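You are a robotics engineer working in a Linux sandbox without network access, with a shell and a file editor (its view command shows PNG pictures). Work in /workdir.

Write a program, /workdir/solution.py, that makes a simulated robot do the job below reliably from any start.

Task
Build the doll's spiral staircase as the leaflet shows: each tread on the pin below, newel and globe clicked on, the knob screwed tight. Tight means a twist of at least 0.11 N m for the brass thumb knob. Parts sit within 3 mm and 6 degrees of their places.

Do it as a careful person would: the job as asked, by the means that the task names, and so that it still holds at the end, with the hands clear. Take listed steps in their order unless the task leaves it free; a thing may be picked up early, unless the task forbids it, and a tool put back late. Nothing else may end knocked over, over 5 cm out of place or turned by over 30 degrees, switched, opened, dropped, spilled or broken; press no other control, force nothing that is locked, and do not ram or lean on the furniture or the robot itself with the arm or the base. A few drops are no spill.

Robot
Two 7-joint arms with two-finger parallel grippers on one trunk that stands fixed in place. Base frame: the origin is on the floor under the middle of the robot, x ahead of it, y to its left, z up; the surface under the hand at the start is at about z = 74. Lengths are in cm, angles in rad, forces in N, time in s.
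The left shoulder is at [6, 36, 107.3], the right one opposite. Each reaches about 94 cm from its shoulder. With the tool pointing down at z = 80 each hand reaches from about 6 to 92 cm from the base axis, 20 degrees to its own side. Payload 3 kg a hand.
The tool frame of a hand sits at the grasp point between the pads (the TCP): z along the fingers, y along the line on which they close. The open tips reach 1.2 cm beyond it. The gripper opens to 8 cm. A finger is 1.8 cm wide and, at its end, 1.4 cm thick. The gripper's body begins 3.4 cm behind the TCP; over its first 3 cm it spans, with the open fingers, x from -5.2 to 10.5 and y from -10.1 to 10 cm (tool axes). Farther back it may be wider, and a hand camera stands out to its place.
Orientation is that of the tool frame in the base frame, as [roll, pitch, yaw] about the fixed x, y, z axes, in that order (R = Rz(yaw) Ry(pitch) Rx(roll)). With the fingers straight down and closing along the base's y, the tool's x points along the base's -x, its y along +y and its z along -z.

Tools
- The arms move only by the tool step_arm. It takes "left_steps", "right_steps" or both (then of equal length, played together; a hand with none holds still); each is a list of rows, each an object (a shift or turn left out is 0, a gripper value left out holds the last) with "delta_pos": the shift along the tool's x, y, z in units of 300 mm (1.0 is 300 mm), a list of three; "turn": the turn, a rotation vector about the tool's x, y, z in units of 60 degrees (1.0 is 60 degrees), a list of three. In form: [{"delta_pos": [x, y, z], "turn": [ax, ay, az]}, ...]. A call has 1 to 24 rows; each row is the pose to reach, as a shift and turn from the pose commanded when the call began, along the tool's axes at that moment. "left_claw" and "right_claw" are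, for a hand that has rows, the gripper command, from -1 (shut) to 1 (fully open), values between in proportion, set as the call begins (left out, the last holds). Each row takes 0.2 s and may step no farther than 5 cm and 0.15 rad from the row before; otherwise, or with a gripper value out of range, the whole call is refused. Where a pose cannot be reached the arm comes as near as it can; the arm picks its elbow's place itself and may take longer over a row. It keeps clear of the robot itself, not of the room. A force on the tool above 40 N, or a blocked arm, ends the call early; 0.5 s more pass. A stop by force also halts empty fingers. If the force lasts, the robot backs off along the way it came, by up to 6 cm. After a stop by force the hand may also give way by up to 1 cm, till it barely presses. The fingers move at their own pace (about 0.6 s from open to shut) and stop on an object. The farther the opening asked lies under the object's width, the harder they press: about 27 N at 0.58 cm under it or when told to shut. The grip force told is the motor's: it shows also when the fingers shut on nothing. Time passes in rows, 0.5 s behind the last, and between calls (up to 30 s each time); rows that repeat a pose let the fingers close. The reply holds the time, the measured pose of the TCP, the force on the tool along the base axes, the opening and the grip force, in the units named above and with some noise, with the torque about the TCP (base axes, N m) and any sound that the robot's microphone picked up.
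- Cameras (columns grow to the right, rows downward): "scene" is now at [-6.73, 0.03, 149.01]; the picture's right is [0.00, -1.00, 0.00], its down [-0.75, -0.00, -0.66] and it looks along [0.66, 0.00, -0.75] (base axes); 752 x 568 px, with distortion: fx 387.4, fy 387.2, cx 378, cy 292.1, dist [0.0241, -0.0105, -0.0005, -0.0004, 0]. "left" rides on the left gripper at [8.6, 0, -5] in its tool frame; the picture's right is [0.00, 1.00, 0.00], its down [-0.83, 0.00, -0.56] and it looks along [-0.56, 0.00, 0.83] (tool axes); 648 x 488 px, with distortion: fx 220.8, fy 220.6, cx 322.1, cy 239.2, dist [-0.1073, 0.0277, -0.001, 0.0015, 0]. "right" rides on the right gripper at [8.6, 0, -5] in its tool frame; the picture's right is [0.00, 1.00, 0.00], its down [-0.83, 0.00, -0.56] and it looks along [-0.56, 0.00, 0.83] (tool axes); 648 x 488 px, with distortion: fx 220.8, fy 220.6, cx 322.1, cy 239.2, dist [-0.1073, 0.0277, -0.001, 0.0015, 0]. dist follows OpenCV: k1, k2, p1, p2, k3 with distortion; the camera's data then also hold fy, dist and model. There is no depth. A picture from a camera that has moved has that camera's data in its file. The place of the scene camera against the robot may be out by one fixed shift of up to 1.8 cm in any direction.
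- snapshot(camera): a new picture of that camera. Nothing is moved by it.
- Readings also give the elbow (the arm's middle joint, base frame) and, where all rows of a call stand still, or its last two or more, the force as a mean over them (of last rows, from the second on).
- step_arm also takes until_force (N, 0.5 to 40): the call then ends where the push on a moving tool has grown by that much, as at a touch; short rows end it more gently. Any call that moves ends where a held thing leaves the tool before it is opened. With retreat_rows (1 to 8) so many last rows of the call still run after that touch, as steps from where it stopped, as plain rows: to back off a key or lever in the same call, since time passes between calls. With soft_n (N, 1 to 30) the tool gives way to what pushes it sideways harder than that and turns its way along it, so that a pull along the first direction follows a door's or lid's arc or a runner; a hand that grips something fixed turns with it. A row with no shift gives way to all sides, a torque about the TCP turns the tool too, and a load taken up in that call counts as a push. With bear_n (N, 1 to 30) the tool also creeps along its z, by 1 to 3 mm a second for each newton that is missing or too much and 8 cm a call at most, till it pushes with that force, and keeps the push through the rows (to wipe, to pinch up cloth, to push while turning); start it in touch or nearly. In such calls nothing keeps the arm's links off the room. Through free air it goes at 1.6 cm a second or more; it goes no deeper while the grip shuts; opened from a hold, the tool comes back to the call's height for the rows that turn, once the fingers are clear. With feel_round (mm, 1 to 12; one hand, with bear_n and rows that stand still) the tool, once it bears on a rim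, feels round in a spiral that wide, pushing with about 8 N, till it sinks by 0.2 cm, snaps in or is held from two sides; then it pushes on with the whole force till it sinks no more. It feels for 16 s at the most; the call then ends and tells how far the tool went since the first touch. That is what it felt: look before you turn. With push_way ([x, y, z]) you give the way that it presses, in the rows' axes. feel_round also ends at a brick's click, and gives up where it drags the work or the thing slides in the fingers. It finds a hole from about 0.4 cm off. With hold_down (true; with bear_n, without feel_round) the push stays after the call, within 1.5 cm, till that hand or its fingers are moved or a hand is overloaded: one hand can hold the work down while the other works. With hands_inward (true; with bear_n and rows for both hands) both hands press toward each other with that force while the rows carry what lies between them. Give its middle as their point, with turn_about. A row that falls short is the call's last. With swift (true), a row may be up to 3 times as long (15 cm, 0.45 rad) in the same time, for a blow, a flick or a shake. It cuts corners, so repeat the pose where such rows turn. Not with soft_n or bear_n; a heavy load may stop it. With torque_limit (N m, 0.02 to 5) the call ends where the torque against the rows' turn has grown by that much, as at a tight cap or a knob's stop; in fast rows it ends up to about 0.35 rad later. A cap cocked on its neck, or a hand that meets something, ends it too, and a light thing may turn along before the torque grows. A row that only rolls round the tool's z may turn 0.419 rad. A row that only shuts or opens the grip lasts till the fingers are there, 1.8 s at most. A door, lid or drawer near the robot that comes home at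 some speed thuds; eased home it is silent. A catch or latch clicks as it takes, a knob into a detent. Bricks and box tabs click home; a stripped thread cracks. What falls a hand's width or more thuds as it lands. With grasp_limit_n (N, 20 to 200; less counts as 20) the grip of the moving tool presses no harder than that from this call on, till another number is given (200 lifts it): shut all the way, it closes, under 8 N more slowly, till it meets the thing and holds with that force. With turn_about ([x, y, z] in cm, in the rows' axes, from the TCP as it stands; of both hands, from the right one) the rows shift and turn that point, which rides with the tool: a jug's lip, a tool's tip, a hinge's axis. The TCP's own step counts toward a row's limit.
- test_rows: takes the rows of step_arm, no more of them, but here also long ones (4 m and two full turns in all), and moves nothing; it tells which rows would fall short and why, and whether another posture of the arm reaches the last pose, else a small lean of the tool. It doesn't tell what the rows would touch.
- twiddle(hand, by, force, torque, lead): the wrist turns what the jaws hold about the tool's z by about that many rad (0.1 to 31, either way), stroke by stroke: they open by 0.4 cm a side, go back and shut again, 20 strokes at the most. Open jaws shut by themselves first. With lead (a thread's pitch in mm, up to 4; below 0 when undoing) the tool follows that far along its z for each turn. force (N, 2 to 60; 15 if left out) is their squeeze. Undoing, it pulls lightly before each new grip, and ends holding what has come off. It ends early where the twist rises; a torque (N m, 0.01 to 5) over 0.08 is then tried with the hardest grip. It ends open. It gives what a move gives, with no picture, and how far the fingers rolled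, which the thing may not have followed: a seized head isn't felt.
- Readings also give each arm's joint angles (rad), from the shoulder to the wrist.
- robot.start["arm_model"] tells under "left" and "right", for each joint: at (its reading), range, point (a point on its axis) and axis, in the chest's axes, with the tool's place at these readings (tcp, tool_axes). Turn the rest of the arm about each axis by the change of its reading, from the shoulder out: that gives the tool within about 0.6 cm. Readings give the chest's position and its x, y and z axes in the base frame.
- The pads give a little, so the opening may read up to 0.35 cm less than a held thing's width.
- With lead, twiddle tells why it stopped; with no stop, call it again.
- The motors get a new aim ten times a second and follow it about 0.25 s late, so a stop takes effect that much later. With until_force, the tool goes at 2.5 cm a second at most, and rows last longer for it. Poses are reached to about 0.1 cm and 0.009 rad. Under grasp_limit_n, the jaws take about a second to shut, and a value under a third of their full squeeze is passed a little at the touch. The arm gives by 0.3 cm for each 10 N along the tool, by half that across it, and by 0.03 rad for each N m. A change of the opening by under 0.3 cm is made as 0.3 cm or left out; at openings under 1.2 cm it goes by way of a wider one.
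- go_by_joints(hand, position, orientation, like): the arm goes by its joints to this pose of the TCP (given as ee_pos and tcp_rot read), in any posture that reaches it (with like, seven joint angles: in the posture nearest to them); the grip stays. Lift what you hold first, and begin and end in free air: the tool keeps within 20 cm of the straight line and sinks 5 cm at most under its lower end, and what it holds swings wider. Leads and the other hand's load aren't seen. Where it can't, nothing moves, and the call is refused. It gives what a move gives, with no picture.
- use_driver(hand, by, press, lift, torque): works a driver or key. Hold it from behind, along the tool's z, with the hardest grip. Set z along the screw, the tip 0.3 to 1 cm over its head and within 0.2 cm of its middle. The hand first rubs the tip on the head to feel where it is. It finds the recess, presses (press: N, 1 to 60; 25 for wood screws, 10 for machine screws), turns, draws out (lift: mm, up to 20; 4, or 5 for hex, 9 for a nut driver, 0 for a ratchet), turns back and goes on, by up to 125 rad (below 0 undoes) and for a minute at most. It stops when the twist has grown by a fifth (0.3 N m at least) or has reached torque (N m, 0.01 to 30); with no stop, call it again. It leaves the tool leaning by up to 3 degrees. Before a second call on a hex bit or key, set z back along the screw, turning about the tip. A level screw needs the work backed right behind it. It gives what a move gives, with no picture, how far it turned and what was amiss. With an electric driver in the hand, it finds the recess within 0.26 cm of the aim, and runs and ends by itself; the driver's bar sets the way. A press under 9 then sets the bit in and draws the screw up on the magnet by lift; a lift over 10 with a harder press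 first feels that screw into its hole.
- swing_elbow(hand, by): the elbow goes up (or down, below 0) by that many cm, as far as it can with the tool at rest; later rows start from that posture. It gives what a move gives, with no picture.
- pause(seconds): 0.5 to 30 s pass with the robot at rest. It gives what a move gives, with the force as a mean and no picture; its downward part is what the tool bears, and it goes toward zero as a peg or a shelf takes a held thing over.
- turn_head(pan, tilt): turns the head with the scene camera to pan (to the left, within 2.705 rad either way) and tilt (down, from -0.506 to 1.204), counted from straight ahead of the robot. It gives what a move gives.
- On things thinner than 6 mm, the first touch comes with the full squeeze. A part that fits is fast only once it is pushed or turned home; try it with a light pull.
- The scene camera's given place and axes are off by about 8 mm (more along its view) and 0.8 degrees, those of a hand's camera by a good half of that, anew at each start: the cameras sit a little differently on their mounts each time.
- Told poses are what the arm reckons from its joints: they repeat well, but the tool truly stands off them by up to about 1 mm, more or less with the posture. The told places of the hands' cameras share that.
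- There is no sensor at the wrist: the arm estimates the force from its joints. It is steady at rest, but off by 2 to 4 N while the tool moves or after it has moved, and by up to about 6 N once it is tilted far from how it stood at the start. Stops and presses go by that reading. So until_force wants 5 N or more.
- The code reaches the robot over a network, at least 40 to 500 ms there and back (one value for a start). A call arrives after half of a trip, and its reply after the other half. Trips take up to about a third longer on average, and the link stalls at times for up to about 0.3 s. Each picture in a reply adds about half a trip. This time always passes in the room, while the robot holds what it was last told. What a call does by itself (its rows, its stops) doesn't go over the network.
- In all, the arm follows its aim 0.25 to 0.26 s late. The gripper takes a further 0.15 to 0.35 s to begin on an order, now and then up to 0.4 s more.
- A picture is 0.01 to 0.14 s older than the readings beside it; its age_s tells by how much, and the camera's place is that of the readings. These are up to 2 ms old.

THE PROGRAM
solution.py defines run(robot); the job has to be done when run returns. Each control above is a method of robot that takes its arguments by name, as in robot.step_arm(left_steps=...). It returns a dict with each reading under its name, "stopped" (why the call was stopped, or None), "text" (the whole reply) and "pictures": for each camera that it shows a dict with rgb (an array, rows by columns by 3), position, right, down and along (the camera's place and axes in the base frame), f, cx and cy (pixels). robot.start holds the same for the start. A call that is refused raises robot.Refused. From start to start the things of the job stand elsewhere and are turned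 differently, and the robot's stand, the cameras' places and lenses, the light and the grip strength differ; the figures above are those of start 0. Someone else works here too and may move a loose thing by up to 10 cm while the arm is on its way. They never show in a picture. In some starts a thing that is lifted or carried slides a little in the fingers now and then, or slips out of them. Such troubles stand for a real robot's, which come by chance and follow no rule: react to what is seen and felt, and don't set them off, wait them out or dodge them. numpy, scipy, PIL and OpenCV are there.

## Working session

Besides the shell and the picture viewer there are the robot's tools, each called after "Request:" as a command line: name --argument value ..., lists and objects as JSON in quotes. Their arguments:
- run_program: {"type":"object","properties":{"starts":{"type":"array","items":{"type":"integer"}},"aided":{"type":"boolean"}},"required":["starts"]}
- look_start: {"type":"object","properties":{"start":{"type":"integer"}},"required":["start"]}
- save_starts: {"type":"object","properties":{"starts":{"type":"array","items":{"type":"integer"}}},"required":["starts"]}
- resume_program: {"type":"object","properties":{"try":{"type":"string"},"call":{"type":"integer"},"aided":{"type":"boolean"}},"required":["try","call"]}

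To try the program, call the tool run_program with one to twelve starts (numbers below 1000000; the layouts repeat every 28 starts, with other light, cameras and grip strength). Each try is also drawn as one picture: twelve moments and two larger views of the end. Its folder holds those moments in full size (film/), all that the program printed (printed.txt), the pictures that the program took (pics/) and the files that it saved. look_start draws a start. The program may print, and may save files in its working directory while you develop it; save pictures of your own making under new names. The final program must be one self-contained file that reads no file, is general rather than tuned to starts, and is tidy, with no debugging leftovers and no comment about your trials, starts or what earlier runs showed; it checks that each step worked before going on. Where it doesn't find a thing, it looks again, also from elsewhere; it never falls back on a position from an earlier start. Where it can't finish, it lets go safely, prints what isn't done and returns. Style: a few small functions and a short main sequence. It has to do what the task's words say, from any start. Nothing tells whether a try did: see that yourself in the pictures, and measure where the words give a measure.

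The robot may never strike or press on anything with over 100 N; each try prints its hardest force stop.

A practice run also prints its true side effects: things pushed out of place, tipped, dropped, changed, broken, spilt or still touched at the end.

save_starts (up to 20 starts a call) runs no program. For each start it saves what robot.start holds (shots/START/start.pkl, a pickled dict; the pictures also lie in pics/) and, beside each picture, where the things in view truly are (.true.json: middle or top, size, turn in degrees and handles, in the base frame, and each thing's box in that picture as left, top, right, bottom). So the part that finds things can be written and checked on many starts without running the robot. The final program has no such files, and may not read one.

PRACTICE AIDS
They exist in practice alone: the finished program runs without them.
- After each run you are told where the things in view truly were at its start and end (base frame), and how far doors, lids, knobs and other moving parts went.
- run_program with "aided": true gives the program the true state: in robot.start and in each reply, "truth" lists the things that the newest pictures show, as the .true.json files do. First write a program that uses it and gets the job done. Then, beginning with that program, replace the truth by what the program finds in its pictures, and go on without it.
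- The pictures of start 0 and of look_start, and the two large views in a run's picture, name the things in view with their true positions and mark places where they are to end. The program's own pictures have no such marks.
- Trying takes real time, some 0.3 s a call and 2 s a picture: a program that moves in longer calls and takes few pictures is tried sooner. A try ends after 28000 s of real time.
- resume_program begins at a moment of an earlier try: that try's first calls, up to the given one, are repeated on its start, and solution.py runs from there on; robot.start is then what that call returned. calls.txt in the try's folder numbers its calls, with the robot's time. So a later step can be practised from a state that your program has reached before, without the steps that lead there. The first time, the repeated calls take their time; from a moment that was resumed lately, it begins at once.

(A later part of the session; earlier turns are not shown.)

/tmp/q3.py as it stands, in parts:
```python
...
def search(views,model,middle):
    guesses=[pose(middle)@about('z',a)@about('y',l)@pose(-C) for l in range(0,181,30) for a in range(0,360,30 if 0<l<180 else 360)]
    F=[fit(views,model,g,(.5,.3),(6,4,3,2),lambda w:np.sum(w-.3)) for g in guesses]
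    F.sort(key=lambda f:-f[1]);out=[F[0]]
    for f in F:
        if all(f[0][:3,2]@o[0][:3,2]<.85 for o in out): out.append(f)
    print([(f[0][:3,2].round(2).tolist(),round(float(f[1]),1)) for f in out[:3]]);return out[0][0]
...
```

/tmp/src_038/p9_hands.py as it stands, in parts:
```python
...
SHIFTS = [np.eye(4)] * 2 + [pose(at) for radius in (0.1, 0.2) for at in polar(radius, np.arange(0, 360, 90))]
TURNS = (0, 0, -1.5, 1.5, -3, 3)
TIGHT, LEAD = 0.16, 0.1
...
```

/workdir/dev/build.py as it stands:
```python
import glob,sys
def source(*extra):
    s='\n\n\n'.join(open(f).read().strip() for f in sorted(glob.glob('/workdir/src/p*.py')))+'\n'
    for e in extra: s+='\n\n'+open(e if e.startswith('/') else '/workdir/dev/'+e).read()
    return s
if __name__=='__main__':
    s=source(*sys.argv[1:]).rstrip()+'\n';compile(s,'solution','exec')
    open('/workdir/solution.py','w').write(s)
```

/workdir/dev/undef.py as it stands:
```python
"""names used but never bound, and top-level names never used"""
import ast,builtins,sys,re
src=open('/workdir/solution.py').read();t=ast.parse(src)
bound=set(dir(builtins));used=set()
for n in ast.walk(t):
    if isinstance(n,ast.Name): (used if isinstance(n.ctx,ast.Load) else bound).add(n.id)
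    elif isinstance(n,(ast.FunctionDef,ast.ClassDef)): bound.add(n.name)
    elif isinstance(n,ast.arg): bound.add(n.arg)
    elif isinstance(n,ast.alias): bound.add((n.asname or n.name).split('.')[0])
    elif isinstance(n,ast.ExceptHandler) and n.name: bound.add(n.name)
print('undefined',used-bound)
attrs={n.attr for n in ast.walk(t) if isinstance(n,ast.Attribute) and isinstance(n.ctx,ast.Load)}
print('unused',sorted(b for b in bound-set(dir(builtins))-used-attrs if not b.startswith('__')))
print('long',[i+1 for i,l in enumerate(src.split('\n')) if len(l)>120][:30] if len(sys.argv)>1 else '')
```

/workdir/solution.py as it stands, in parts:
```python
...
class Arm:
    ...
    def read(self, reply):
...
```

```bash
cd /workdir; cat src/p9_hands.py; for f in p6_arm p7_room p7s_search p8_plan; do diff /tmp/src_038/$f.py src/$f.py; done
```

```text
# ---------------------------------------------------------------- handling a part

# What to try where a part catches: shifts at the tip of its guide, turns at the pin of the tread below.
SHIFTS = [np.eye(4)] * 2 + [pose(at) for radius in (0.1, 0.2) for at in polar(radius, np.arange(0, 360, 90))]
TURNS = (0, 0, -1.5, 1.5, -3, 3, 0)
TIGHT, LEAD = 0.16, 0.1


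def refit(views, thing):
    """Updates the pose of a part at rest, which the last view must still show."""
    model = thing.model
    tilt = 0.2 if lean(thing.pose) > 1 else FIXED if model.round else 0.04
    spin = tilt if model.round else max(tilt, 0.15)
    at, _ = fit(views, model, thing.pose, ((0.4, 0.4, 0.1), (tilt, tilt, spin)))
    if fit(views[-1:], model, at, (0.05, 0.01), (2,))[1] < GOOD_FIT - 0.05:
        raise Trouble(f"the {model.name} is not where it should be")
    thing.pose = at


def locate(room, views, thing):
    """Updates the pose of a loose part; a small one may have rolled any way round."""
    if thing.model in SMALL and len(views) > 1 and not room.threaded(thing.pose):
        thing.pose, _ = best_fit(room, views, thing.model, [thing.pose])
    refit(views, thing)


def slips(arm):
    """Ways in which the held part may have moved between the pads: a rough change, its slack, and a handicap."""
    def turned(axis, angle):
        return inverse(arm.held) @ about(axis, angle) @ arm.held

    model, swings = arm.load.model, (0, -6, 6, -14, 14, -24, 24, -36, 36, -50, 50)
    if not model.round:
        turns = [turned(axis, angle) for axis in "xz" for angle in (-6, 6)] + [turned("y", angle) for angle in swings]
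        return [(np.eye(4), (0.45, 0.005), 0)] + [(at, (0.45, 0.15), 0) for at in turns]
    # One camera hardly tells how far off a round part is, so only a change that shows clearly counts.
    rock = (FIXED if model in SMALL else 0.03, FIXED, FIXED)
    slid = [(shift(z=z), ((0.01, 0.1, 0.4), rock), 0.07 + 0.1 * abs(z)) for z in (-1.2, -0.8, -0.4, 0, 0.4, 0.8)]
    tipped = [(turned("y", angle), (0.25, (0.03, 0.15, FIXED)), 0.17 + min(abs(angle), 24) / 200)
              for angle in swings if model not in SMALL]
    return [(np.eye(4), ((0.01, 0.1, 0.02), rock), 0)] + slid + tipped


def measure_hold(arm, views=None):
    """Updates the pose of the held part in the tool's frame, and tells if the pictures show it."""
    views, found = [view.from_tool(arm.held) for view in views or [arm.view()]], []
    for guess, slack, handicap in slips(arm):
        change, quality = fit(views, arm.load.model, guess, slack, WIDE)
        distance, angle = apart(change, np.eye(4))
        doubt = min(0.005 * angle + 0.05 * distance * (not arm.load.model.round), 0.12)
        found.append((quality - handicap - doubt, change, quality))
    _, change, quality = max(found, key=lambda entry: entry[0])
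    if quality > 0.2:
        arm.held = arm.held @ change
    return quality > 0.2


def side_look(room, arm, thing, facings):
    """A picture of a part from as near to one of some directions as the hand can get."""
    for height, angle, facing in itertools.product((6, 9), (0, -25, 25, -45, 45), facings):
        goal = tool(thing.middle + height * UP, facing + angle)
        if np.min(room.margins(arm, [goal], arm.opening)) > 1 and room.reach(arm, goal):
            return [arm.view()]
    return []


def take(room, plan):
    """Picks a part up, after looks at it from above and from close by, unless these show it to lie otherwise."""
    arm, thing, grasp, start = plan.arm, plan.thing, plan.grasp, plan.start
    room.park(arm.other)
    arm.wide = grasp.opening
    arm.grip(arm.wide)
    sides = [[90], [180], [270]] if thing.model is GLOBE else [[90, 270]] if thing.model.round else []
    facing = heading(start @ grasp.pose)
    views = [view for side in sides for view in side_look(room, arm, thing, facing + np.array(side))]
    for height in (LOOK_HEIGHT, 3.0):
        room.travel(arm, backed(start @ grasp.pose, height))
        views.append(arm.view())
        locate(room, views, thing)
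        start = aligned(plan.start, thing.pose) if thing.model.round else thing.pose
        if apart(start, plan.start)[1] > 15:
            return False
        if grasp.kind == "top":
            start = moved(plan.start, thing.middle - carry(plan.start, thing.model.middle))
    if arm.glide(start @ grasp.pose, 0.6, until_force=9)["stopped"] and apart(arm.pose, start @ grasp.pose)[0] > 0.35:
        raise Trouble(f"the fingers met something on the way to the {thing.model.name}")
    held = inverse(arm.pose) @ start
    arm.grip(0)
    if not max(grasp.width - 0.6, EMPTY) < arm.opening < grasp.width + 0.4:
        raise Trouble(f"the fingers missed the {thing.model.name}")
    arm.load, arm.held, arm.clear_at = thing, held, arm.pose[2, 3] + room.threaded(start) + 1.5
    lift(arm)
    return True


def lift(arm):
    """Raises the held part off whatever it stands or is threaded on."""
    if arm.glide(moved(arm.pose, max(3.0, arm.clear_at - arm.pose[2, 3]) * UP), 0.8, until_force=15)["stopped"]:
        raise Trouble(f"the {arm.load.model.name} does not come up freely")
    arm.clear_at = 0.0


def let_go(arm):
    """Opens the fingers, draws them back and finds where the part has come to rest."""
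    thing, start, views = arm.load, arm.pose, []
    thing.pose, arm.load = start @ arm.held, None
    arm.grip(arm.wide)
    for height in (3.0, LOOK_HEIGHT):
        arm.glide(backed(start, height), 1.0)
        views.append(arm.view())
    return views


def look_at_guide(room, arm, place, target):
    """Measures the hold and the guide in the same pictures, from either side; gives the target corrected."""
    views = []
    for side in (-1, 1):
        offsets = ([polar(3, side * angle, place.rise + 1.7) for angle in (90, 45, 135)] if place.model.round else
                   [polar(3.7, 22 + side * angle, place.rise - 1.5) for angle in (54, 90, 120)])
        stands = [arm.to_hold(target @ pose(offset)) for offset in offsets]
        gaps, spare = room.margins(arm, stands, arm.opening)
        if any(room.reach(arm, stand) for stand in itertools.compress(stands, (gaps > 0.5) & (spare > 0.5))):
            views.append(arm.view())
    if not views:
        room.travel(arm, arm.to_hold(target, place.rise + 3))
        views.append(arm.view())
    if not measure_hold(arm, views):
        raise Trouble(f"the {place.model.name} does not show in the fingers")
    target, guide = room.track_floor(views) @ target, room.floor @ place.guide.pose
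    slack = ((0.3, 0.3, 0.05) if len(views) > 1 else 0.05, FIXED)
    at, quality = fit(views, place.guide.model, guide, slack)
    return moved(target, (at - guide)[:3, 3] * [1, 1, 0] * (quality > GOOD_FIT))


def lower(arm, target, top, bottom, nudges):
    """Lowers the held part from one height over its target to another; where it catches, tries beside that."""
    for nudge in nudges:
        if not arm.glide(arm.to_hold(target @ nudge, top), 0.6, until_force=8)["stopped"]:
            arm.glide(arm.to_hold(target @ nudge, bottom - 0.15), 0.25, until_force=6)
        measure_hold(arm)
        if arm.height_over(target) < bottom + min(0.33, (top - bottom) / 4):
            return
        arm.glide(moved(arm.pose, 1.2 * UP), 0.6)
        measure_hold(arm)
    raise Trouble(f"the {arm.load.model.name} does not go down into its place")


def pin_bearing(room, place):
    """How far round from a tread's seat the pin below stands, since each tread tips a little in its play."""
    stairs = [thing.pose for thing in room.things if thing.placed and thing.model is TREAD]
    if not stairs:
        return 0.0
    x, y, _ = (inverse(place.pose) @ max(stairs, key=lambda at: at[2, 3]))[:3, :3] @ (BOSS + RISE * UP)
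    return np.clip(np.degrees(np.arctan2(y, x)), -3, 3)


def press(arm, force, rows=2, **options):
    """Bears straight down with the held part."""
    return arm.follow([arm.pose] * rows, bear_n=force, push_way=(-arm.pose[2, :3]).tolist(), **options)


def feel_in(arm, target, rise):
    """Lowers a small held part onto the rod, which stands `rise` high; where it rests on the tip, feels round."""
    def is_down(height):
        offset = (arm.pose @ arm.held - target)[:3, 3]
        return np.hypot(*offset[:2]) < 0.4 and offset[2] < height

    for _ in range(3):
        if not arm.glide(arm.to_hold(target, rise + 0.5), 0.6, until_force=8)["stopped"]:
            arm.glide(arm.to_hold(target, -0.15), 0.25, until_force=6)
        measure_hold(arm)
        if is_down(min(rise - 0.35, 0.35)):
            return
        sank = "sank" in (press(arm, 8, feel_round=4)["stopped"] or "")
        measure_hold(arm)
        if sank and is_down(min(rise + 0.1, 0.45)):
            return
        arm.glide(moved(arm.pose, 1.2 * UP), 0.6)
        measure_hold(arm)
    raise Trouble(f"the {arm.load.model.name} does not find its way on")


def click(arm):
    """Pushes the held part straight down, and tells if it has snapped on."""
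    for force in (15, 26, 30):
        if "snap" not in arm.heard:
            press(arm, force, 8)
    return "snap" in arm.heard


def start_thread(arm, target, rise):
    """Sets the held knob on the rod and turns it until a light pull no longer lifts it."""
    for attempt in range(3):
        feel_in(arm, target @ about("z", 50 * attempt), rise)
        knob = arm.pose @ arm.held
        arm.follow([arm.to_hold(knob @ about("z", -angle)) for angle in range(8, 65 + 50 * attempt, 8)])
        if arm.glide(moved(arm.pose, 0.7 * UP), 0.15, until_force=7)["stopped"]:
            return
    raise Trouble("the knob does not take to its thread")


def thread_on(room, arm, place, target):
    """Slides a held tread down the rod and onto the pin of the one below."""
    def centred():
        return shift(*(inverse(target) @ arm.pose @ arm.held)[:2, 3])

    lower(arm, target, place.rise + 0.5, place.rise - 1.7, SHIFTS)
    # Lest it bind, the hub stays where the rod holds it and goes a little ahead of the railing.
    ahead, bearing = pose(axes=turn(polar(np.radians(1.2), -67.5))), pin_bearing(room, place)
    lower(arm, target, 1.3, 0, (centred() @ about("z", bearing + angle) @ ahead for angle in TURNS))
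    arm.glide(arm.to_hold(target @ centred()), 0.25, until_force=6)


def put(room, plan):
    """Brings the held part down its guide into its place, makes it fast if it is of that kind, and lets go."""
    arm, thing, place, model = plan.arm, plan.thing, plan.place, plan.thing.model
    target, top = look_at_guide(room, arm, place, plan.target), place.rise + 0.5
    way = [arm.to_hold(target, height) for height in np.linspace(0, top, 8)]
    if np.min(room.margins(arm, way, arm.wide, with_load=False)) < 0.1:
        raise Trouble(f"the {model.name} sits too far askew in the fingers")
    room.travel(arm, arm.to_hold(target, top + 0.7))
    arm.heard, arm.clear_at = "", arm.pose[2, 3] + 1
    if model is KNOB:
        start_thread(arm, target, place.rise)
    elif model is COLLAR:
        feel_in(arm, target, place.rise)
    elif model.round:
        lower(arm, target, top, 0, SHIFTS)
    else:
        thread_on(room, arm, place, target)
    # A part that is held from the side is only set on its pin; it is taken again from above for the click.
    only_set = model in CLICKING and lean(arm.pose) < 140
    thing.placed = model is KNOB or model in CLICKING and not only_set and click(arm)
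    views = let_go(arm)
    if not thing.placed:
        thing.pose = moved(target, max((thing.pose - target)[2, 3], 0) * UP)
        refit(views, thing)
    if not (only_set or place.is_filled()):
        raise Trouble(f"the {model.name} does not sit right yet")


def set_down(room, arm, *wanted):
    """Puts the held part on the mat: where it is wanted, else upright on a free spot, else as it hangs."""
    model = arm.load.model
    upright = (at @ spin for at in mat_poses(room, model, 12) for spin in SPINS[::4 if model.round else 36])
    hanging = (next(grounded(room, model, tool(spot, facing) @ arm.held))
               for spot in open_spots(room, model, 12) for facing in range(0, 360, 45))
    for target in itertools.chain(wanted, upright, hanging):
        roomy = np.min(room.margins(arm, [arm.to_hold(target, 0.5)], arm.wide, with_load=False)) > 0.2
        if roomy and room.reach(arm, arm.to_hold(target, 2.0)):
            measure_hold(arm)
            arm.glide(arm.to_hold(target, -0.3), 0.25, until_force=6)
            thing, views = arm.load, let_go(arm)
            thing.pose = target
            return locate(room, views, thing)
    raise Trouble(f"no room to set the {model.name} down")


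def screw_tight(room):
    """Turns the knob down its thread until the twist has risen to the tight mark."""
    knob, grasp = next(thing for thing in room.things if thing.model is KNOB), GRASPS[KNOB][0]
    over = pose(knob.pose[:3, 3] + 2 * UP) @ about("z", 180) @ grasp.pose
    arm = max(room.arms, key=lambda arm: min(room.margins(arm, [over], grasp.opening)[1][0], 4) - room.is_parked(arm))
    room.park(arm.other)
    arm.wide = grasp.opening
    arm.grip(arm.wide)
    # The wrist starts from the middle of its range.
    room.travel(arm, over @ about("z", arm.side * np.degrees(arm.postures(over)[0, 6] - arm.limits[6].mean())))
    for _ in range(6):
        at = pose(knob.pose[:3, 3]) @ about("z", heading(arm.pose)) @ grasp.pose
        if arm.glide(at, 0.6, until_force=9)["stopped"]:
            raise Trouble("the fingers met something on the way to the knob")
        reply = arm.call("twiddle", hand=arm.hand, by=13, torque=TIGHT, lead=10 * LEAD)
        knob.pose = moved(knob.pose, -LEAD * float(reply.get("fingers rolled", 0)) / (2 * np.pi) * UP)
        if reply["stopped"]:
            break
    arm.grip(arm.wide)
    arm.glide(moved(arm.pose, 3 * UP), 1.0)
    if "torque asked" not in (reply["stopped"] or "") or room.threaded(knob.pose) < 0.5:
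        raise Trouble("the knob is not screwed down tight")


# ---------------------------------------------------------------- the job

def places(room):
    """The leaflet's steps, in its order."""
    def place(model, seat, guide, tilt=90):
        grasps = [grasp for grasp in GRASPS[model] if grasp.kind in ("rail", "waist") and abs(grasp.tilt) <= tilt]
        return Place(room, model, seat, guide, grasps)

    def on_rod(model, height, angle=0, tilt=90):
        tip = Thing(rod_tip(np.clip(ROD_LENGTH - height, 1, 6)), rod @ shift(z=ROD_LENGTH))
        return place(model, rod @ shift(z=height) @ about("z", angle), tip, tilt)

    ring, pin, rod = (pose(foot) for foot in (RING_FOOT, NEWEL_FOOT, ROD_FOOT))
    yield place(TOPIARY, ring, Thing(RING, ring))
    yield place(NEWEL, pin, Thing(PIN, pin))
    yield place(GLOBE, pin @ shift(z=6.3), Thing(NEWEL, pin))
    for step, model in enumerate([TREAD] * 11 + [LANDING]):
        yield on_rod(model, RISE * step, 180 + STEP_TURN * step)
    yield on_rod(COLLAR, 12 * RISE)
    yield on_rod(KNOB, ROD_LENGTH - 0.25, tilt=0)


def free_hand(room, arm):
    """Gets a hand empty and clear, setting down what it still holds."""
    with contextlib.suppress(*MISHAPS):
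        arm.follow([arm.pose])
        if arm.load:
            lift(arm)
            set_down(room, arm)
    if arm.load:
        arm.glide(moved(arm.pose, (TABLE_Z - arm.pose[2, 3]) * UP), 0.5, until_force=6)
        let_go(arm)
    if room.margins(arm, [arm.pose], arm.opening)[0][0] < 1:
        arm.grip(max(arm.opening, arm.wide))
        arm.glide(backed(arm.pose, 5), 1.0)


def fill(room, place):
    """Does one step of the leaflet, starting afresh from a look round whenever something goes wrong."""
    in_doubt, room.setbacks = False, []
    for _ in range(20):
        plan = None
        try:
            if in_doubt:
                for arm in room.arms:
                    free_hand(room, arm)
                look_again(room, place)
                in_doubt = False
            if place.is_filled():
                return
            plan = choose(room, place)
            if not take(room, plan):
                continue
            if plan.place is place:
                put(room, plan)
            else:
                set_down(room, plan.arm, plan.target)
        except MISHAPS as trouble:
            print(f"{trouble}; looking again")
            in_doubt = True
            room.setbacks.append(plan and (plan.arm, plan.grasp))
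            if len(room.setbacks) > 6:
                break
    raise Trouble(f"the {place.model.name} could not be put in its place")


def tighten(room):
    for _ in range(3):
        try:
            return screw_tight(room)
        except Trouble as trouble:
            print(f"{trouble}; trying again")
            for arm in room.arms:
                free_hand(room, arm)
    raise Trouble("the knob could not be screwed tight")


def run(robot):
    room = Room(robot)
    try:
        get_bearings(room)
        steps = list(places(room))
        room.finished = [Thing(place.model, place.pose) for place in steps]
        for place in steps:
            fill(room, place)
        tighten(room)
        print("The staircase stands and its knob is tight.")
    except MISHAPS as trouble:
        missing = {model.name: count - sum(thing.placed and thing.model is model for thing in room.things)
                   for model, count in KIT.items()}
        print(f"Not done: {trouble}. The knob is not tight; not in place:", {k: n for k, n in missing.items() if n})
    for arm in room.arms if room.floor is not None else ():
        with contextlib.suppress(*MISHAPS):
            free_hand(room, arm)
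            room.park(arm)
39a40,41
>         # While the part is on a rod or pin: the height of the tool at which it is clear of that.
>         self.clear_at = 0.0
59c59,60
<         self.floor, self.leaflet, self.things, self.finished = None, None, [], []
---
>         # The floor can slide; the mat's frame stays where the floor stood at first.
>         self.floor, self.mat, self.leaflet, self.things, self.finished = None, None, None, [], []
85c86
<         flat = carry(inverse(self.floor), points)[..., :2]
---
>         flat = carry(inverse(self.mat), points)[..., :2]
87c88
<         on_floor = np.all(np.abs(flat) < 4 * SQUARE + margin, -1)
---
>         on_floor = np.all(np.abs(carry(inverse(self.floor), points)[..., :2]) < 4 * SQUARE + margin, -1)
95c96
<         x, y, _ = np.moveaxis(carry(inverse(self.floor), points), -1, 0)
---
>         x, y, _ = np.moveaxis(carry(inverse(self.mat), points), -1, 0)
101,102c102,103
<     def admit(self, thing):
<         """Adds a part that was found, unless the kit has no more of them or its room is taken."""
---
>     def admit(self, thing, overlap=0.2):
>         """Adds a part that was found, unless the kit has no more of them or too much of its room is taken."""
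104c105
<         if self.lacks(thing.model) and max(shared, default=0) < 0.2:
---
>         if self.lacks(thing.model) and max(shared, default=0) < overlap:
160c161
<         return tool((68, self.floor[1, 3] + 46 * arm.side, TABLE_Z + 34), 180)
---
>         return tool((68, self.mat[1, 3] + 46 * arm.side, TABLE_Z + 34), 180)
71c71
<     ground = carry(room.floor, np.stack([x, y, 0 * x], -1))
---
>     ground = carry(room.mat, np.stack([x, y, 0 * x], -1))
205c205
< # Where the hand cameras look from, in the floor's frame and mirrored for the right hand: x, y, z, facing, tilt.
---
> # Where the hand cameras look from, in the mat's frame and mirrored for the right hand: x, y, z, facing, tilt.
220c220
<             goal = room.floor @ tool((x, arm.side * y, z), arm.side * facing, tilt) @ shift(*-CAMERA)
---
>             goal = room.mat @ tool((x, arm.side * y, z), arm.side * facing, tilt) @ shift(*-CAMERA)
234c234
<                 room.admit(Thing(place.model, at))
---
>                 room.admit(Thing(place.model, at), overlap=0.6)
264c264
<     room.floor = find_floor(room)
---
>     room.floor = room.mat = find_floor(room)
272a273
>     room.mat = room.floor
176,177c176,178
<     spots = carry(room.floor, [(x, y, MAT_HEIGHT - FLOOR_HEIGHT) for x in (-15.5, -11, -6, 0)
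<                                for y in range(-30, 31, 3) if x < -15 or abs(y) > 17])
---
>     spots = carry(room.mat, [(x, y, MAT_HEIGHT - FLOOR_HEIGHT) for x in (-15.5, -11, -6, 0)
>                              for y in range(-30, 31, 3) if x < -15 or abs(y) > 17])
>     spots = spots[room.level(spots) < room.floor[2, 3]]
```

```bash
cd /workdir; python - <<'E'
import re
old=open('/tmp/src_038/p9_hands.py').read(); new=open('src/p9_hands.py').read()
f=lambda s:re.search(r'def thread_on\(.*?\n\n\n(?=def put)',s,re.S).group(0)
new=new.replace(f(new),f(old)).replace("TURNS = (0, 0, -1.5, 1.5, -3, 3, 0)","TURNS = (0, 0, -1.5, 1.5, -3, 3)")
open('src/p9_hands.py','w').write(new); print(f(new))
E
python dev/build.py; python dev/undef.py x; python -c "import solution"; diff runs/038_start140/solution.py solution.py | grep -c '^[<>]'; grep -n "open(\|imwrite\|truth" solution.py
for d in runs/03[789]_*; do echo $d $(stat -c %y $d/solution.py | cut -c12-19) $(stat -c %y $d/printed.txt | cut -c12-19) $(ls -l --time-style=+%T $d/pics | awk 'NR>1{print $6}' | sort | sed -n '1p;$p') $(wc -l < $d/calls.txt) $(ls $d/pics | wc -l); done; nproc
```

```text
def thread_on(room, arm, place, target):
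    """Slides a held tread down the rod and onto the pin of the one below."""
    lower(arm, target, place.rise + 0.5, place.rise - 1.7, SHIFTS)
    bearing = pin_bearing(room, place)
    lower(arm, target, 1.3, 0, [about("z", bearing + angle) for angle in TURNS])
    arm.glide(arm.to_hold(target), 0.25, until_force=6)



undefined set()
unused ['_']
long []
63
runs/037_start113 11:00:41 11:56:40 00:00:00 00:00:00 699 424
runs/037_start120 11:01:23 11:56:36 00:00:00 00:00:00 679 398
runs/037_start121 11:01:16 11:54:08 00:00:00 00:00:00 686 394
runs/037_start123 11:00:44 11:53:56 00:00:00 00:00:00 629 344
runs/037_start127 11:01:22 11:49:22 00:00:00 00:00:00 647 358
runs/037_start128 11:00:44 11:52:58 00:00:00 00:00:00 657 388
runs/037_start130 11:01:53 11:57:38 00:00:00 00:00:00 728 420
runs/037_start131 11:02:02 11:02:03 00:00:00 00:00:00 48 48
runs/037_start134 11:01:19 12:03:32 00:00:00 00:00:00 809 498
runs/037_start136 11:00:44 11:54:32 00:00:00 00:00:00 668 362
runs/037_start138 11:02:02 11:53:30 00:00:00 00:00:00 680 394
runs/037_start139 11:02:01 11:50:51 00:00:00 00:00:00 609 350
runs/038_start140 12:11:21 13:06:04 00:00:00 00:00:00 755 464
runs/038_start142 12:11:56 13:24:16 00:00:00 00:00:00 1244 862
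runs/038_start143 12:12:29 12:58:59 00:00:00 00:00:00 595 346
runs/038_start144 12:11:23 13:01:53 00:00:00 00:00:00 621 364
runs/038_start146 12:12:30 13:00:28 00:00:00 00:00:00 734 586
runs/038_start152 12:11:23 13:22:18 00:00:00 00:00:00 1025 658
runs/038_start153 12:11:54 12:59:39 00:00:00 00:00:00 640 346
runs/038_start154 12:11:21 13:04:57 00:00:00 00:00:00 720 414
runs/038_start157 12:12:31 13:03:24 00:00:00 00:00:00 610 340
runs/038_start159 12:12:26 12:55:36 00:00:00 00:00:00 575 336
runs/038_start160 12:11:58 13:00:54 00:00:00 00:00:00 664 380
runs/038_start161 12:11:56 13:04:00 00:00:00 00:00:00 716 412
runs/039_start146 13:32:35 14:30:28 00:00:00 00:00:00 874 520
runs/039_start152 13:32:36 14:30:05 00:00:00 00:00:00 853 490
2
```

Request:
run_program --starts '[170,171,174,177,180,183,187,189,192,194]'

```text
start 170: the program ran to its end; ended at 1762 s after 753 calls; force stops 0; side effects: none; picture: runs/040_start170/film.png
truly, at the start (base frame, cm): stair tread middle [49.7, 21.6, 78.7], turned -177.0 degrees; stair tread middle [49.1, -8.6, 78.7], turned -108.0 degrees; stair tread middle [52.8, 41.0, 78.7], turned -78.0 degrees; stair tread middle [45.9, -31.9, 78.7], turned -178.0 degrees; stair tread middle [60.1, 21.3, 78.7], turned 91.0 degrees; stair tread middle [59.0, -15.4, 78.7], turned 105.0 degrees; stair tread middle [60.9, 39.0, 78.7], turned -88.0 degrees; stair tread middle [56.9, -29.4, 78.7], turned -36.0 degrees; stair tread middle [70.3, 21.1, 78.7], turned 11.0 degrees; stair tread middle [46.6, -19.7, 78.7], turned -159.0 degrees; stair tread middle [73.0, 37.2, 78.7], turned 44.0 degrees; wide landing middle [74.2, -28.6, 78.7], turned 84.0 degrees; wooden collar middle [50.5, 10.0, 75.9], turned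 141.0 degrees; tiny bay topiary middle [66.4, -29.1, 77.4], turned -39.0 degrees; brass thumb knob middle [60.2, 30.1, 76.2], turned 35.0 degrees; newel post middle [48.8, 1.4, 78.4], turned -90.0 degrees
truly, at the end (base frame, cm): stair tread middle [69.8, 1.6, 87.9], turned -30.0 degrees; stair tread middle [63.1, 0.5, 80.1], turned 180.0 degrees; stair tread middle [67.8, -1.2, 84.7], turned -89.0 degrees; stair tread middle [68.3, 4.9, 91.1], turned 29.0 degrees; stair tread middle [66.0, -1.6, 83.2], turned -119.0 degrees; stair tread middle [64.9, 5.3, 94.3], turned 88.0 degrees; stair tread middle [69.2, 0.0, 86.3], turned -60.0 degrees; stair tread middle [64.3, -0.9, 81.6], turned -150.0 degrees; stair tread middle [69.5, 3.5, 89.5], turned 0.0 degrees; stair tread middle [66.6, 5.5, 92.7], turned 59.0 degrees; stair tread middle [63.4, 4.2, 96.0], turned 118.0 degrees; wide landing middle [62.0, 1.5, 97.6], turned 147.0 degrees; wooden collar middle [66.2, 2.0, 96.6], turned 45.0 degrees; tiny bay topiary middle [72.5, 9.7, 78.8], turned 36.0 degrees; brass thumb knob middle [66.2, 2.0, 99.0], turned 37.0 degrees; newel post middle [57.7, 4.6, 79.8], turned -83.0 degrees
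The staircase stands and its knob is tight.

start 171: the program ran to its end; ended at 1525 s after 676 calls; force stops 1, the hardest at 40 N; side effects: none; picture: runs/040_start171/film.png
truly, at the start (base frame, cm): stair tread middle [36.5, 18.0, 78.7], turned -87.0 degrees; stair tread middle [39.4, -11.7, 78.7], turned -105.0 degrees; stair tread middle [38.4, 41.2, 78.7], turned 5.0 degrees; stair tread middle [39.4, -23.4, 78.7], turned -105.0 degrees; stair tread middle [49.3, 22.0, 78.7], turned 5.0 degrees; stair tread middle [50.7, -13.0, 78.7], turned 77.0 degrees; stair tread middle [50.8, 42.4, 78.7], turned -112.0 degrees; stair tread middle [49.2, -23.4, 78.7], turned -105.0 degrees; stair tread middle [60.0, 23.1, 78.7], turned 99.0 degrees; stair tread middle [60.7, -8.9, 78.7], turned 117.0 degrees; stair tread middle [59.8, 43.6, 78.7], turned -98.0 degrees; wide landing middle [65.6, -26.7, 78.7], turned 98.0 degrees; wooden collar middle [34.7, 2.9, 75.9], turned 172.0 degrees; tiny bay topiary middle [32.9, -21.0, 76.5], turned 148.0 degrees; brass thumb knob middle [42.9, 15.6, 76.2], turned 55.0 degrees; newel post middle [38.8, 6.4, 78.4], turned -90.0 degrees
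truly, at the end (base frame, cm): stair tread middle [56.0, 3.5, 83.2], turned -119.0 degrees; stair tread middle [54.3, 4.1, 81.6], turned -150.0 degrees; stair tread middle [57.8, 3.8, 84.7], turned -89.0 degrees; stair tread middle [58.4, 9.9, 91.1], turned 29.0 degrees; stair tread middle [59.5, 8.5, 89.5], turned 0.0 degrees; stair tread middle [59.2, 5.0, 86.3], turned -59.0 degrees; stair tread middle [53.4, 9.2, 96.0], turned 117.0 degrees; stair tread middle [53.1, 5.5, 80.1], turned -180.0 degrees; stair tread middle [56.7, 10.6, 92.7], turned 58.0 degrees; stair tread middle [59.8, 6.7, 87.9], turned -30.0 degrees; stair tread middle [54.9, 10.3, 94.3], turned 88.0 degrees; wide landing middle [52.0, 6.5, 97.6], turned 147.0 degrees; wooden collar middle [56.2, 7.0, 96.6], turned -149.0 degrees; tiny bay topiary middle [62.5, 14.7, 78.8], turned -60.0 degrees; brass thumb knob middle [56.2, 7.0, 99.0], turned 92.0 degrees; newel post middle [47.7, 9.6, 79.8], turned -4.0 degrees
the topiary does not come up freely; looking again
the tread is not where it should be; looking again
The staircase stands and its knob is tight.

start 174: the program ran to its end; ended at 1653 s after 742 calls; force stops 0; side effects: none; picture: runs/040_start174/film.png
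truly, at the start (base frame, cm): stair tread middle [49.0, 5.4, 78.7], turned -176.0 degrees; stair tread middle [45.4, -29.7, 78.7], turned -153.0 degrees; stair tread middle [48.5, 29.0, 77.9], turned -23.0 degrees; stair tread middle [46.8, -49.0, 78.7], turned -93.0 degrees; stair tread middle [59.2, 5.9, 78.7], turned -105.0 degrees; stair tread middle [58.3, -30.0, 78.7], turned -174.0 degrees; stair tread middle [59.3, 28.0, 78.4], turned -120.0 degrees; stair tread middle [59.2, -43.4, 78.7], turned -105.0 degrees; stair tread middle [69.0, 5.9, 78.7], turned -105.0 degrees; stair tread middle [69.0, -31.7, 78.7], turned -105.0 degrees; stair tread middle [71.2, 17.3, 78.7], turned -101.0 degrees; wide landing middle [74.4, -50.9, 78.7], turned 8.0 degrees; wooden collar middle [45.6, -16.1, 75.9], turned -86.0 degrees; tiny bay topiary middle [66.3, -42.2, 77.4], turned 179.0 degrees; brass thumb knob middle [42.8, -22.6, 75.3], turned 161.0 degrees; newel post middle [48.8, -13.6, 78.4], turned -90.0 degrees
truly, at the end (base frame, cm): stair tread middle [69.6, -11.6, 89.5], turned 0.0 degrees; stair tread middle [68.4, -10.2, 91.1], turned 30.0 degrees; stair tread middle [69.9, -13.4, 87.9], turned -30.0 degrees; stair tread middle [69.3, -15.2, 86.3], turned -60.0 degrees; stair tread middle [67.9, -16.3, 84.7], turned -90.0 degrees; stair tread middle [63.2, -14.6, 80.1], turned 179.0 degrees; stair tread middle [66.7, -9.6, 92.7], turned 59.0 degrees; stair tread middle [65.0, -9.8, 94.3], turned 88.0 degrees; stair tread middle [64.4, -16.1, 81.6], turned -150.0 degrees; stair tread middle [63.5, -11.0, 96.0], turned 118.0 degrees; stair tread middle [66.1, -16.7, 83.2], turned -120.0 degrees; wide landing middle [62.1, -13.6, 97.6], turned 147.0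 degrees; wooden collar middle [66.3, -13.1, 96.6], turned 56.0 degrees; tiny bay topiary middle [72.6, -5.3, 78.8], turned 50.0 degrees; brass thumb knob middle [66.3, -13.1, 99.0], turned 168.0 degrees; newel post middle [57.9, -10.5, 79.8], turned -16.0 degrees
The staircase stands and its knob is tight.

start 177: the program ran to its end; ended at 1534 s after 699 calls; force stops 0; side effects: none; picture: runs/040_start177/film.png
truly, at the start (base frame, cm): stair tread middle [35.2, 9.6, 78.7], turned 168.0 degrees; stair tread middle [34.3, -26.6, 78.7], turned 77.0 degrees; stair tread middle [38.9, 24.1, 78.7], turned -68.0 degrees; stair tread middle [39.4, -38.4, 78.7], turned -105.0 degrees; stair tread middle [48.4, 13.7, 78.7], turned -111.0 degrees; stair tread middle [48.7, -29.6, 78.7], turned -160.0 degrees; stair tread middle [51.0, 24.7, 78.7], turned -75.0 degrees; stair tread middle [48.8, -39.9, 78.7], turned -60.0 degrees; stair tread middle [58.6, 11.4, 78.7], turned -44.0 degrees; stair tread middle [58.9, -29.0, 78.7], turned 121.0 degrees; stair tread middle [66.5, 22.4, 78.7], turned 46.0 degrees; wide landing middle [58.9, -42.0, 78.7], turned 162.0 degrees; wooden collar middle [34.1, 1.2, 75.9], turned 135.0 degrees; tiny bay topiary middle [38.5, -2.3, 77.4], turned -104.0 degrees; brass thumb knob middle [32.8, -9.9, 75.3], turned 160.0 degrees; newel post middle [38.8, -8.6, 78.4], turned -90.0 degrees
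truly, at the end (base frame, cm): stair tread middle [53.1, -9.5, 80.1], turned -180.0 degrees; stair tread middle [59.2, -10.0, 86.3], turned -59.0 degrees; stair tread middle [57.9, -11.2, 84.7], turned -89.0 degrees; stair tread middle [58.4, -5.1, 91.1], turned 29.0 degrees; stair tread middle [59.5, -6.5, 89.5], turned 0.0 degrees; stair tread middle [56.7, -4.4, 92.7], turned 59.0 degrees; stair tread middle [56.1, -11.5, 83.2], turned -119.0 degrees; stair tread middle [54.9, -4.7, 94.3], turned 88.0 degrees; stair tread middle [59.8, -8.3, 87.9], turned -29.0 degrees; stair tread middle [54.4, -11.0, 81.6], turned -149.0 degrees; stair tread middle [53.5, -5.8, 96.0], turned 117.0 degrees; wide landing middle [52.1, -8.5, 97.6], turned 147.0 degrees; wooden collar middle [56.3, -8.0, 96.6], turned 8.0 degrees; tiny bay topiary middle [62.5, -0.1, 78.8], turned 162.0 degrees; brass thumb knob middle [56.3, -8.0, 99.0], turned -177.0 degrees; newel post middle [47.8, -5.4, 79.8], turned -78.0 degrees
the tread is not where it should be; looking again
The staircase stands and its knob is tight.

start 180: the program ran to its end; ended at 1910 s after 885 calls; force stops 0; side effects: none; picture: runs/040_start180/film.png
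truly, at the start (base frame, cm): stair tread middle [56.2, 10.9, 78.7], turned 175.0 degrees; stair tread middle [59.4, -26.7, 78.7], turned -105.0 degrees; stair tread middle [57.2, 23.7, 78.7], turned 139.0 degrees; stair tread middle [62.3, -36.7, 78.7], turned 89.0 degrees; stair tread middle [69.2, 10.9, 78.7], turned -105.0 degrees; stair tread middle [69.2, -26.7, 78.7], turned -105.0 degrees; stair tread middle [67.8, 21.8, 78.7], turned 66.0 degrees; stair tread middle [81.7, -38.7, 78.7], turned -10.0 degrees; stair tread middle [55.9, -1.8, 78.7], turned 22.0 degrees; stair tread middle [76.6, -29.7, 78.7], turned -95.0 degrees; stair tread middle [86.6, 25.2, 78.7], turned -171.0 degrees; wide landing middle [81.2, -48.6, 78.5], turned 71.0 degrees; wooden collar middle [63.1, 3.6, 75.9], turned -121.0 degrees; tiny bay topiary middle [61.4, -46.8, 77.4], turned -155.0 degrees; brass thumb knob middle [62.8, -12.1, 76.2], turned 1.0 degrees; newel post middle [58.8, -8.6, 78.4], turned -90.0 degrees
truly, at the end (base frame, cm): stair tread middle [77.9, -11.2, 84.7], turned -90.0 degrees; stair tread middle [75.0, -4.7, 94.3], turned 88.0 degrees; stair tread middle [79.3, -10.1, 86.3], turned -60.0 degrees; stair tread middle [76.8, -4.5, 92.7], turned 59.0 degrees; stair tread middle [74.4, -10.9, 81.6], turned -150.0 degrees; stair tread middle [78.5, -5.1, 91.1], turned 29.0 degrees; stair tread middle [79.6, -6.5, 89.5], turned 0.0 degrees; stair tread middle [76.1, -11.6, 83.2], turned -121.0 degrees; stair tread middle [73.2, -9.5, 80.1], turned 179.0 degrees; stair tread middle [79.9, -8.4, 87.9], turned -31.0 degrees; stair tread middle [73.5, -5.8, 96.0], turned 117.0 degrees; wide landing middle [72.2, -8.5, 97.6], turned 147.0 degrees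; wooden collar middle [76.4, -8.0, 96.6], turned -82.0 degrees; tiny bay topiary middle [82.7, -0.3, 78.8], turned 49.0 degrees; brass thumb knob middle [76.4, -8.0, 99.0], turned -77.0 degrees; newel post middle [67.9, -5.3, 79.8], turned -85.0 degrees
the tread has slipped out of the fingers; looking again
the tread does not go down into its place; looking again
The staircase stands and its knob is tight.

start 183: the program ran to its end; ended at 1966 s after 835 calls; force stops 0; side effects: none; picture: runs/040_start183/film.png
truly, at the start (base frame, cm): stair tread middle [42.2, 8.5, 78.3], turned -92.0 degrees; stair tread middle [47.6, -14.3, 78.7], turned -138.0 degrees; stair tread middle [48.6, 36.4, 78.7], turned 144.0 degrees; stair tread middle [49.4, -28.4, 78.7], turned -105.0 degrees; stair tread middle [58.3, 22.1, 78.7], turned -69.0 degrees; stair tread middle [59.2, -16.7, 78.7], turned -105.0 degrees; stair tread middle [58.6, 36.0, 78.7], turned -78.0 degrees; stair tread middle [60.1, -35.2, 78.7], turned -163.0 degrees; stair tread middle [70.7, 17.9, 78.7], turned -126.0 degrees; stair tread middle [68.1, -14.7, 78.7], turned 100.0 degrees; stair tread middle [71.2, 40.5, 78.7], turned -5.0 degrees; wide landing middle [71.1, -38.7, 78.5], turned 65.0 degrees; wooden collar middle [51.0, 28.4, 75.9], turned -67.0 degrees; tiny bay topiary middle [70.3, -28.9, 77.4], turned 13.0 degrees; brass thumb knob middle [45.6, 17.9, 76.2], turned -147.0 degrees; newel post middle [48.8, 1.4, 78.4], turned -90.0 degrees
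truly, at the end (base frame, cm): stair tread middle [64.3, -0.9, 81.6], turned -150.0 degrees; stair tread middle [63.1, 0.5, 80.1], turned -180.0 degrees; stair tread middle [66.0, -1.5, 83.2], turned -120.0 degrees; stair tread middle [68.4, 4.9, 91.1], turned 29.0 degrees; stair tread middle [67.8, -1.2, 84.7], turned -90.0 degrees; stair tread middle [63.4, 4.2, 96.0], turned 118.0 degrees; stair tread middle [69.2, -0.1, 86.3], turned -60.0 degrees; stair tread middle [66.6, 5.6, 92.7], turned 59.0 degrees; stair tread middle [64.9, 5.3, 94.3], turned 89.0 degrees; stair tread middle [69.5, 3.5, 89.5], turned -1.0 degrees; stair tread middle [69.8, 1.6, 87.9], turned -31.0 degrees; wide landing middle [62.1, 1.5, 97.6], turned 147.0 degrees; wooden collar middle [66.3, 2.0, 96.6], turned -97.0 degrees; tiny bay topiary middle [72.4, 9.9, 78.8], turned -59.0 degrees; brass thumb knob middle [66.3, 2.0, 99.0], turned -161.0 degrees; newel post middle [57.8, 4.6, 79.8], turned -66.0 degrees
the tread has slipped out of the fingers; looking again
the collar is not where it should be; looking again
the knob has slipped out of the fingers; looking again
The staircase stands and its knob is tight.

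start 187: the program ran to its end; ended at 1756 s after 653 calls; force stops 0; side effects: none; picture: runs/040_start187/film.png
truly, at the start (base frame, cm): stair tread middle [46.1, 23.3, 78.7], turned -146.0 degrees; stair tread middle [46.1, -4.7, 78.7], turned -24.0 degrees; stair tread middle [48.8, 33.5, 78.7], turned -74.0 degrees; stair tread middle [44.8, -32.4, 78.7], turned 28.0 degrees; stair tread middle [57.9, 26.4, 78.7], turned -54.0 degrees; stair tread middle [60.7, -27.7, 78.7], turned 150.0 degrees; stair tread middle [58.6, 39.2, 78.7], turned -124.0 degrees; stair tread middle [73.0, -36.3, 78.7], turned -117.0 degrees; stair tread middle [71.1, 16.5, 78.7], turned -170.0 degrees; stair tread middle [72.4, -21.5, 78.7], turned 86.0 degrees; stair tread middle [73.7, 35.4, 78.7], turned 149.0 degrees; wide landing middle [58.0, -38.7, 78.4], turned 179.0 degrees; wooden collar middle [50.2, -10.9, 75.9], turned 82.0 degrees; tiny bay topiary middle [66.5, -15.4, 77.4], turned -169.0 degrees; brass thumb knob middle [48.8, -24.2, 76.2], turned -159.0 degrees; newel post middle [48.8, 1.4, 78.4], turned -90.0 degrees
truly, at the end (base frame, cm): stair tread middle [68.3, 4.9, 91.1], turned 30.0 degrees; stair tread middle [64.9, 5.3, 94.3], turned 88.0 degrees; stair tread middle [69.5, 3.5, 89.5], turned 0.0 degrees; stair tread middle [63.1, 0.5, 80.1], turned 180.0 degrees; stair tread middle [69.2, 0.0, 86.3], turned -59.0 degrees; stair tread middle [64.3, -1.0, 81.6], turned -150.0 degrees; stair tread middle [69.8, 1.7, 87.9], turned -29.0 degrees; stair tread middle [63.4, 4.2, 96.0], turned 117.0 degrees; stair tread middle [67.8, -1.2, 84.7], turned -90.0 degrees; stair tread middle [66.7, 5.5, 92.7], turned 59.0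 degrees; stair tread middle [66.0, -1.6, 83.2], turned -120.0 degrees; wide landing middle [62.1, 1.5, 97.6], turned 147.0 degrees; wooden collar middle [66.3, 1.9, 96.6], turned -163.0 degrees; tiny bay topiary middle [72.5, 9.7, 78.8], turned 155.0 degrees; brass thumb knob middle [66.3, 2.0, 99.0], turned -170.0 degrees; newel post middle [57.8, 4.5, 79.8], turned -89.0 degrees
the tread is not where it should be; looking again
The staircase stands and its knob is tight.

start 189: the program ran to its end; ended at 1576 s after 662 calls; force stops 0; side effects: none; picture: runs/040_start189/film.png
truly, at the start (base frame, cm): stair tread middle [54.8, 6.7, 78.7], turned -115.0 degrees; stair tread middle [56.3, -37.7, 78.7], turned -169.0 degrees; stair tread middle [57.3, 25.8, 78.7], turned -151.0 degrees; stair tread middle [54.5, -49.7, 77.9], turned 139.0 degrees; stair tread middle [67.8, 7.6, 78.7], turned -9.0 degrees; stair tread middle [67.4, -29.4, 78.7], turned 151.0 degrees; stair tread middle [66.6, 25.6, 78.7], turned 77.0 degrees; stair tread middle [67.1, -48.5, 78.4], turned -174.0 degrees; stair tread middle [79.0, 10.9, 78.7], turned -105.0 degrees; stair tread middle [79.0, -26.7, 78.7], turned -105.0 degrees; stair tread middle [78.0, 22.6, 78.7], turned 122.0 degrees; wide landing middle [79.1, -43.5, 78.7], turned -151.0 degrees; wooden collar middle [56.7, -0.3, 75.9], turned -169.0 degrees; tiny bay topiary middle [62.2, -19.2, 77.4], turned 0.0 degrees; brass thumb knob middle [52.6, -5.2, 75.5], turned 127.0 degrees; newel post middle [58.8, -8.6, 78.4], turned -90.0 degrees
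truly, at the end (base frame, cm): stair tread middle [76.0, -11.6, 83.2], turned -120.0 degrees; stair tread middle [73.1, -9.6, 80.1], turned 180.0 degrees; stair tread middle [74.9, -4.8, 94.3], turned 88.0 degrees; stair tread middle [77.9, -11.3, 84.7], turned -89.0 degrees; stair tread middle [79.5, -6.6, 89.5], turned 0.0 degrees; stair tread middle [74.3, -11.0, 81.6], turned -150.0 degrees; stair tread middle [78.4, -5.2, 91.1], turned 29.0 degrees; stair tread middle [79.2, -10.1, 86.3], turned -59.0 degrees; stair tread middle [79.8, -8.4, 87.9], turned -30.0 degrees; stair tread middle [73.4, -5.9, 96.0], turned 118.0 degrees; stair tread middle [76.7, -4.5, 92.7], turned 59.0 degrees; wide landing middle [72.0, -8.6, 97.6], turned 147.0 degrees; tiny bay topiary middle [82.4, -0.3, 78.8], turned -27.0 degrees; brass thumb knob middle [76.2, -8.1, 99.0], turned -82.0 degrees; newel post middle [67.7, -5.5, 79.8], turned -77.0 degrees; lamp globe middle [67.7, -5.5, 83.5], turned -26.0 degrees
the tread is not where it should be; looking again
The staircase stands and its knob is tight.

start 192: the program ran to its end; ended at 1669 s after 699 calls; force stops 0; side effects: none; picture: runs/040_start192/film.png
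truly, at the start (base frame, cm): stair tread middle [56.9, 20.7, 78.7], turned 96.0 degrees; stair tread middle [56.5, -22.4, 78.7], turned 51.0 degrees; stair tread middle [56.1, 33.7, 78.7], turned -111.0 degrees; stair tread middle [55.2, -39.0, 78.7], turned -106.0 degrees; stair tread middle [69.2, 15.9, 78.7], turned -105.0 degrees; stair tread middle [68.9, -22.2, 78.7], turned 111.0 degrees; stair tread middle [69.4, 33.8, 78.7], turned 172.0 degrees; stair tread middle [65.8, -35.4, 78.7], turned 42.0 degrees; stair tread middle [79.0, 15.9, 78.7], turned -105.0 degrees; stair tread middle [77.8, -21.4, 78.7], turned -81.0 degrees; stair tread middle [78.6, 38.4, 78.3], turned -83.0 degrees; wide landing middle [82.8, -38.4, 78.7], turned 160.0 degrees; wooden collar middle [55.4, -10.6, 75.9], turned -17.0 degrees; tiny bay topiary middle [63.4, -9.9, 77.4], turned 64.0 degrees; brass thumb knob middle [52.7, 0.8, 75.6], turned -34.0 degrees; newel post middle [58.8, -3.6, 78.4], turned -90.0 degrees
truly, at the end (base frame, cm): stair tread middle [79.8, -3.3, 87.9], turned -29.0 degrees; stair tread middle [78.3, -0.1, 91.1], turned 30.0 degrees; stair tread middle [79.2, -5.0, 86.3], turned -59.0 degrees; stair tread middle [73.1, -4.5, 80.1], turned -180.0 degrees; stair tread middle [73.4, -0.8, 96.0], turned 118.0 degrees; stair tread middle [74.8, 0.3, 94.3], turned 89.0 degrees; stair tread middle [76.0, -6.5, 83.2], turned -119.0 degrees; stair tread middle [76.6, 0.6, 92.7], turned 60.0 degrees; stair tread middle [79.4, -1.4, 89.5], turned 1.0 degrees; stair tread middle [74.3, -5.9, 81.6], turned -149.0 degrees; stair tread middle [77.8, -6.2, 84.7], turned -89.0 degrees; wide landing middle [72.0, -3.5, 97.6], turned 147.0 degrees; wooden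 collar middle [76.2, -3.0, 96.6], turned -57.0 degrees; tiny bay topiary middle [82.5, 4.7, 78.8], turned -1.0 degrees; brass thumb knob middle [76.2, -3.0, 99.0], turned -173.0 degrees; newel post middle [67.7, -0.4, 79.8], turned -94.0 degrees
the tread is not where it should be; looking again
The staircase stands and its knob is tight.

start 194: the program ran to its end; ended at 1421 s after 579 calls; force stops 0; side effects: none; picture: runs/040_start194/film.png
truly, at the start (base frame, cm): stair tread middle [49.8, 26.4, 78.7], turned -79.0 degrees; stair tread middle [45.8, -17.7, 78.7], turned -80.0 degrees; stair tread middle [50.4, 38.9, 78.7], turned -178.0 degrees; stair tread middle [56.3, -38.0, 78.5], turned -22.0 degrees; stair tread middle [59.9, 18.2, 78.7], turned -91.0 degrees; stair tread middle [44.8, -28.4, 78.7], turned -64.0 degrees; stair tread middle [61.3, 31.3, 78.7], turned -20.0 degrees; stair tread middle [57.9, -27.6, 78.7], turned -88.0 degrees; stair tread middle [72.6, 39.5, 78.7], turned 36.0 degrees; stair tread middle [69.4, -17.3, 78.7], turned 132.0 degrees; stair tread middle [74.1, 29.6, 78.7], turned 9.0 degrees; wide landing middle [70.4, -34.7, 78.7], turned 147.0 degrees; wooden collar middle [50.6, 13.1, 75.9], turned -139.0 degrees; tiny bay topiary middle [42.8, 20.0, 76.5], turned -127.0 degrees; brass thumb knob middle [69.5, 17.5, 76.2], turned -12.0 degrees; newel post middle [48.8, 1.4, 78.4], turned -90.0 degrees
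truly, at the end (base frame, cm): stair tread middle [67.8, -1.2, 84.7], turned -89.0 degrees; stair tread middle [64.3, -0.9, 81.6], turned -149.0 degrees; stair tread middle [69.2, 0.0, 86.3], turned -60.0 degrees; stair tread middle [63.4, 4.3, 96.0], turned 117.0 degrees; stair tread middle [63.1, 0.5, 80.1], turned -180.0 degrees; stair tread middle [66.7, 5.6, 92.7], turned 58.0 degrees; stair tread middle [66.0, -1.5, 83.2], turned -119.0 degrees; stair tread middle [64.9, 5.4, 94.3], turned 88.0 degrees; stair tread middle [69.8, 1.7, 87.9], turned -30.0 degrees; stair tread middle [68.4, 4.9, 91.1], turned 29.0 degrees; stair tread middle [69.5, 3.5, 89.5], turned -1.0 degrees; wide landing middle [62.0, 1.6, 97.6], turned 147.0 degrees; wooden collar middle [66.2, 2.0, 96.6], turned -164.0 degrees; tiny bay topiary middle [72.5, 9.8, 78.8], turned -22.0 degrees; brass thumb knob middle [66.2, 2.0, 99.0], turned 12.0 degrees; newel post middle [57.7, 4.6, 79.8], turned -78.0 degrees
The staircase stands and its knob is tight.
```

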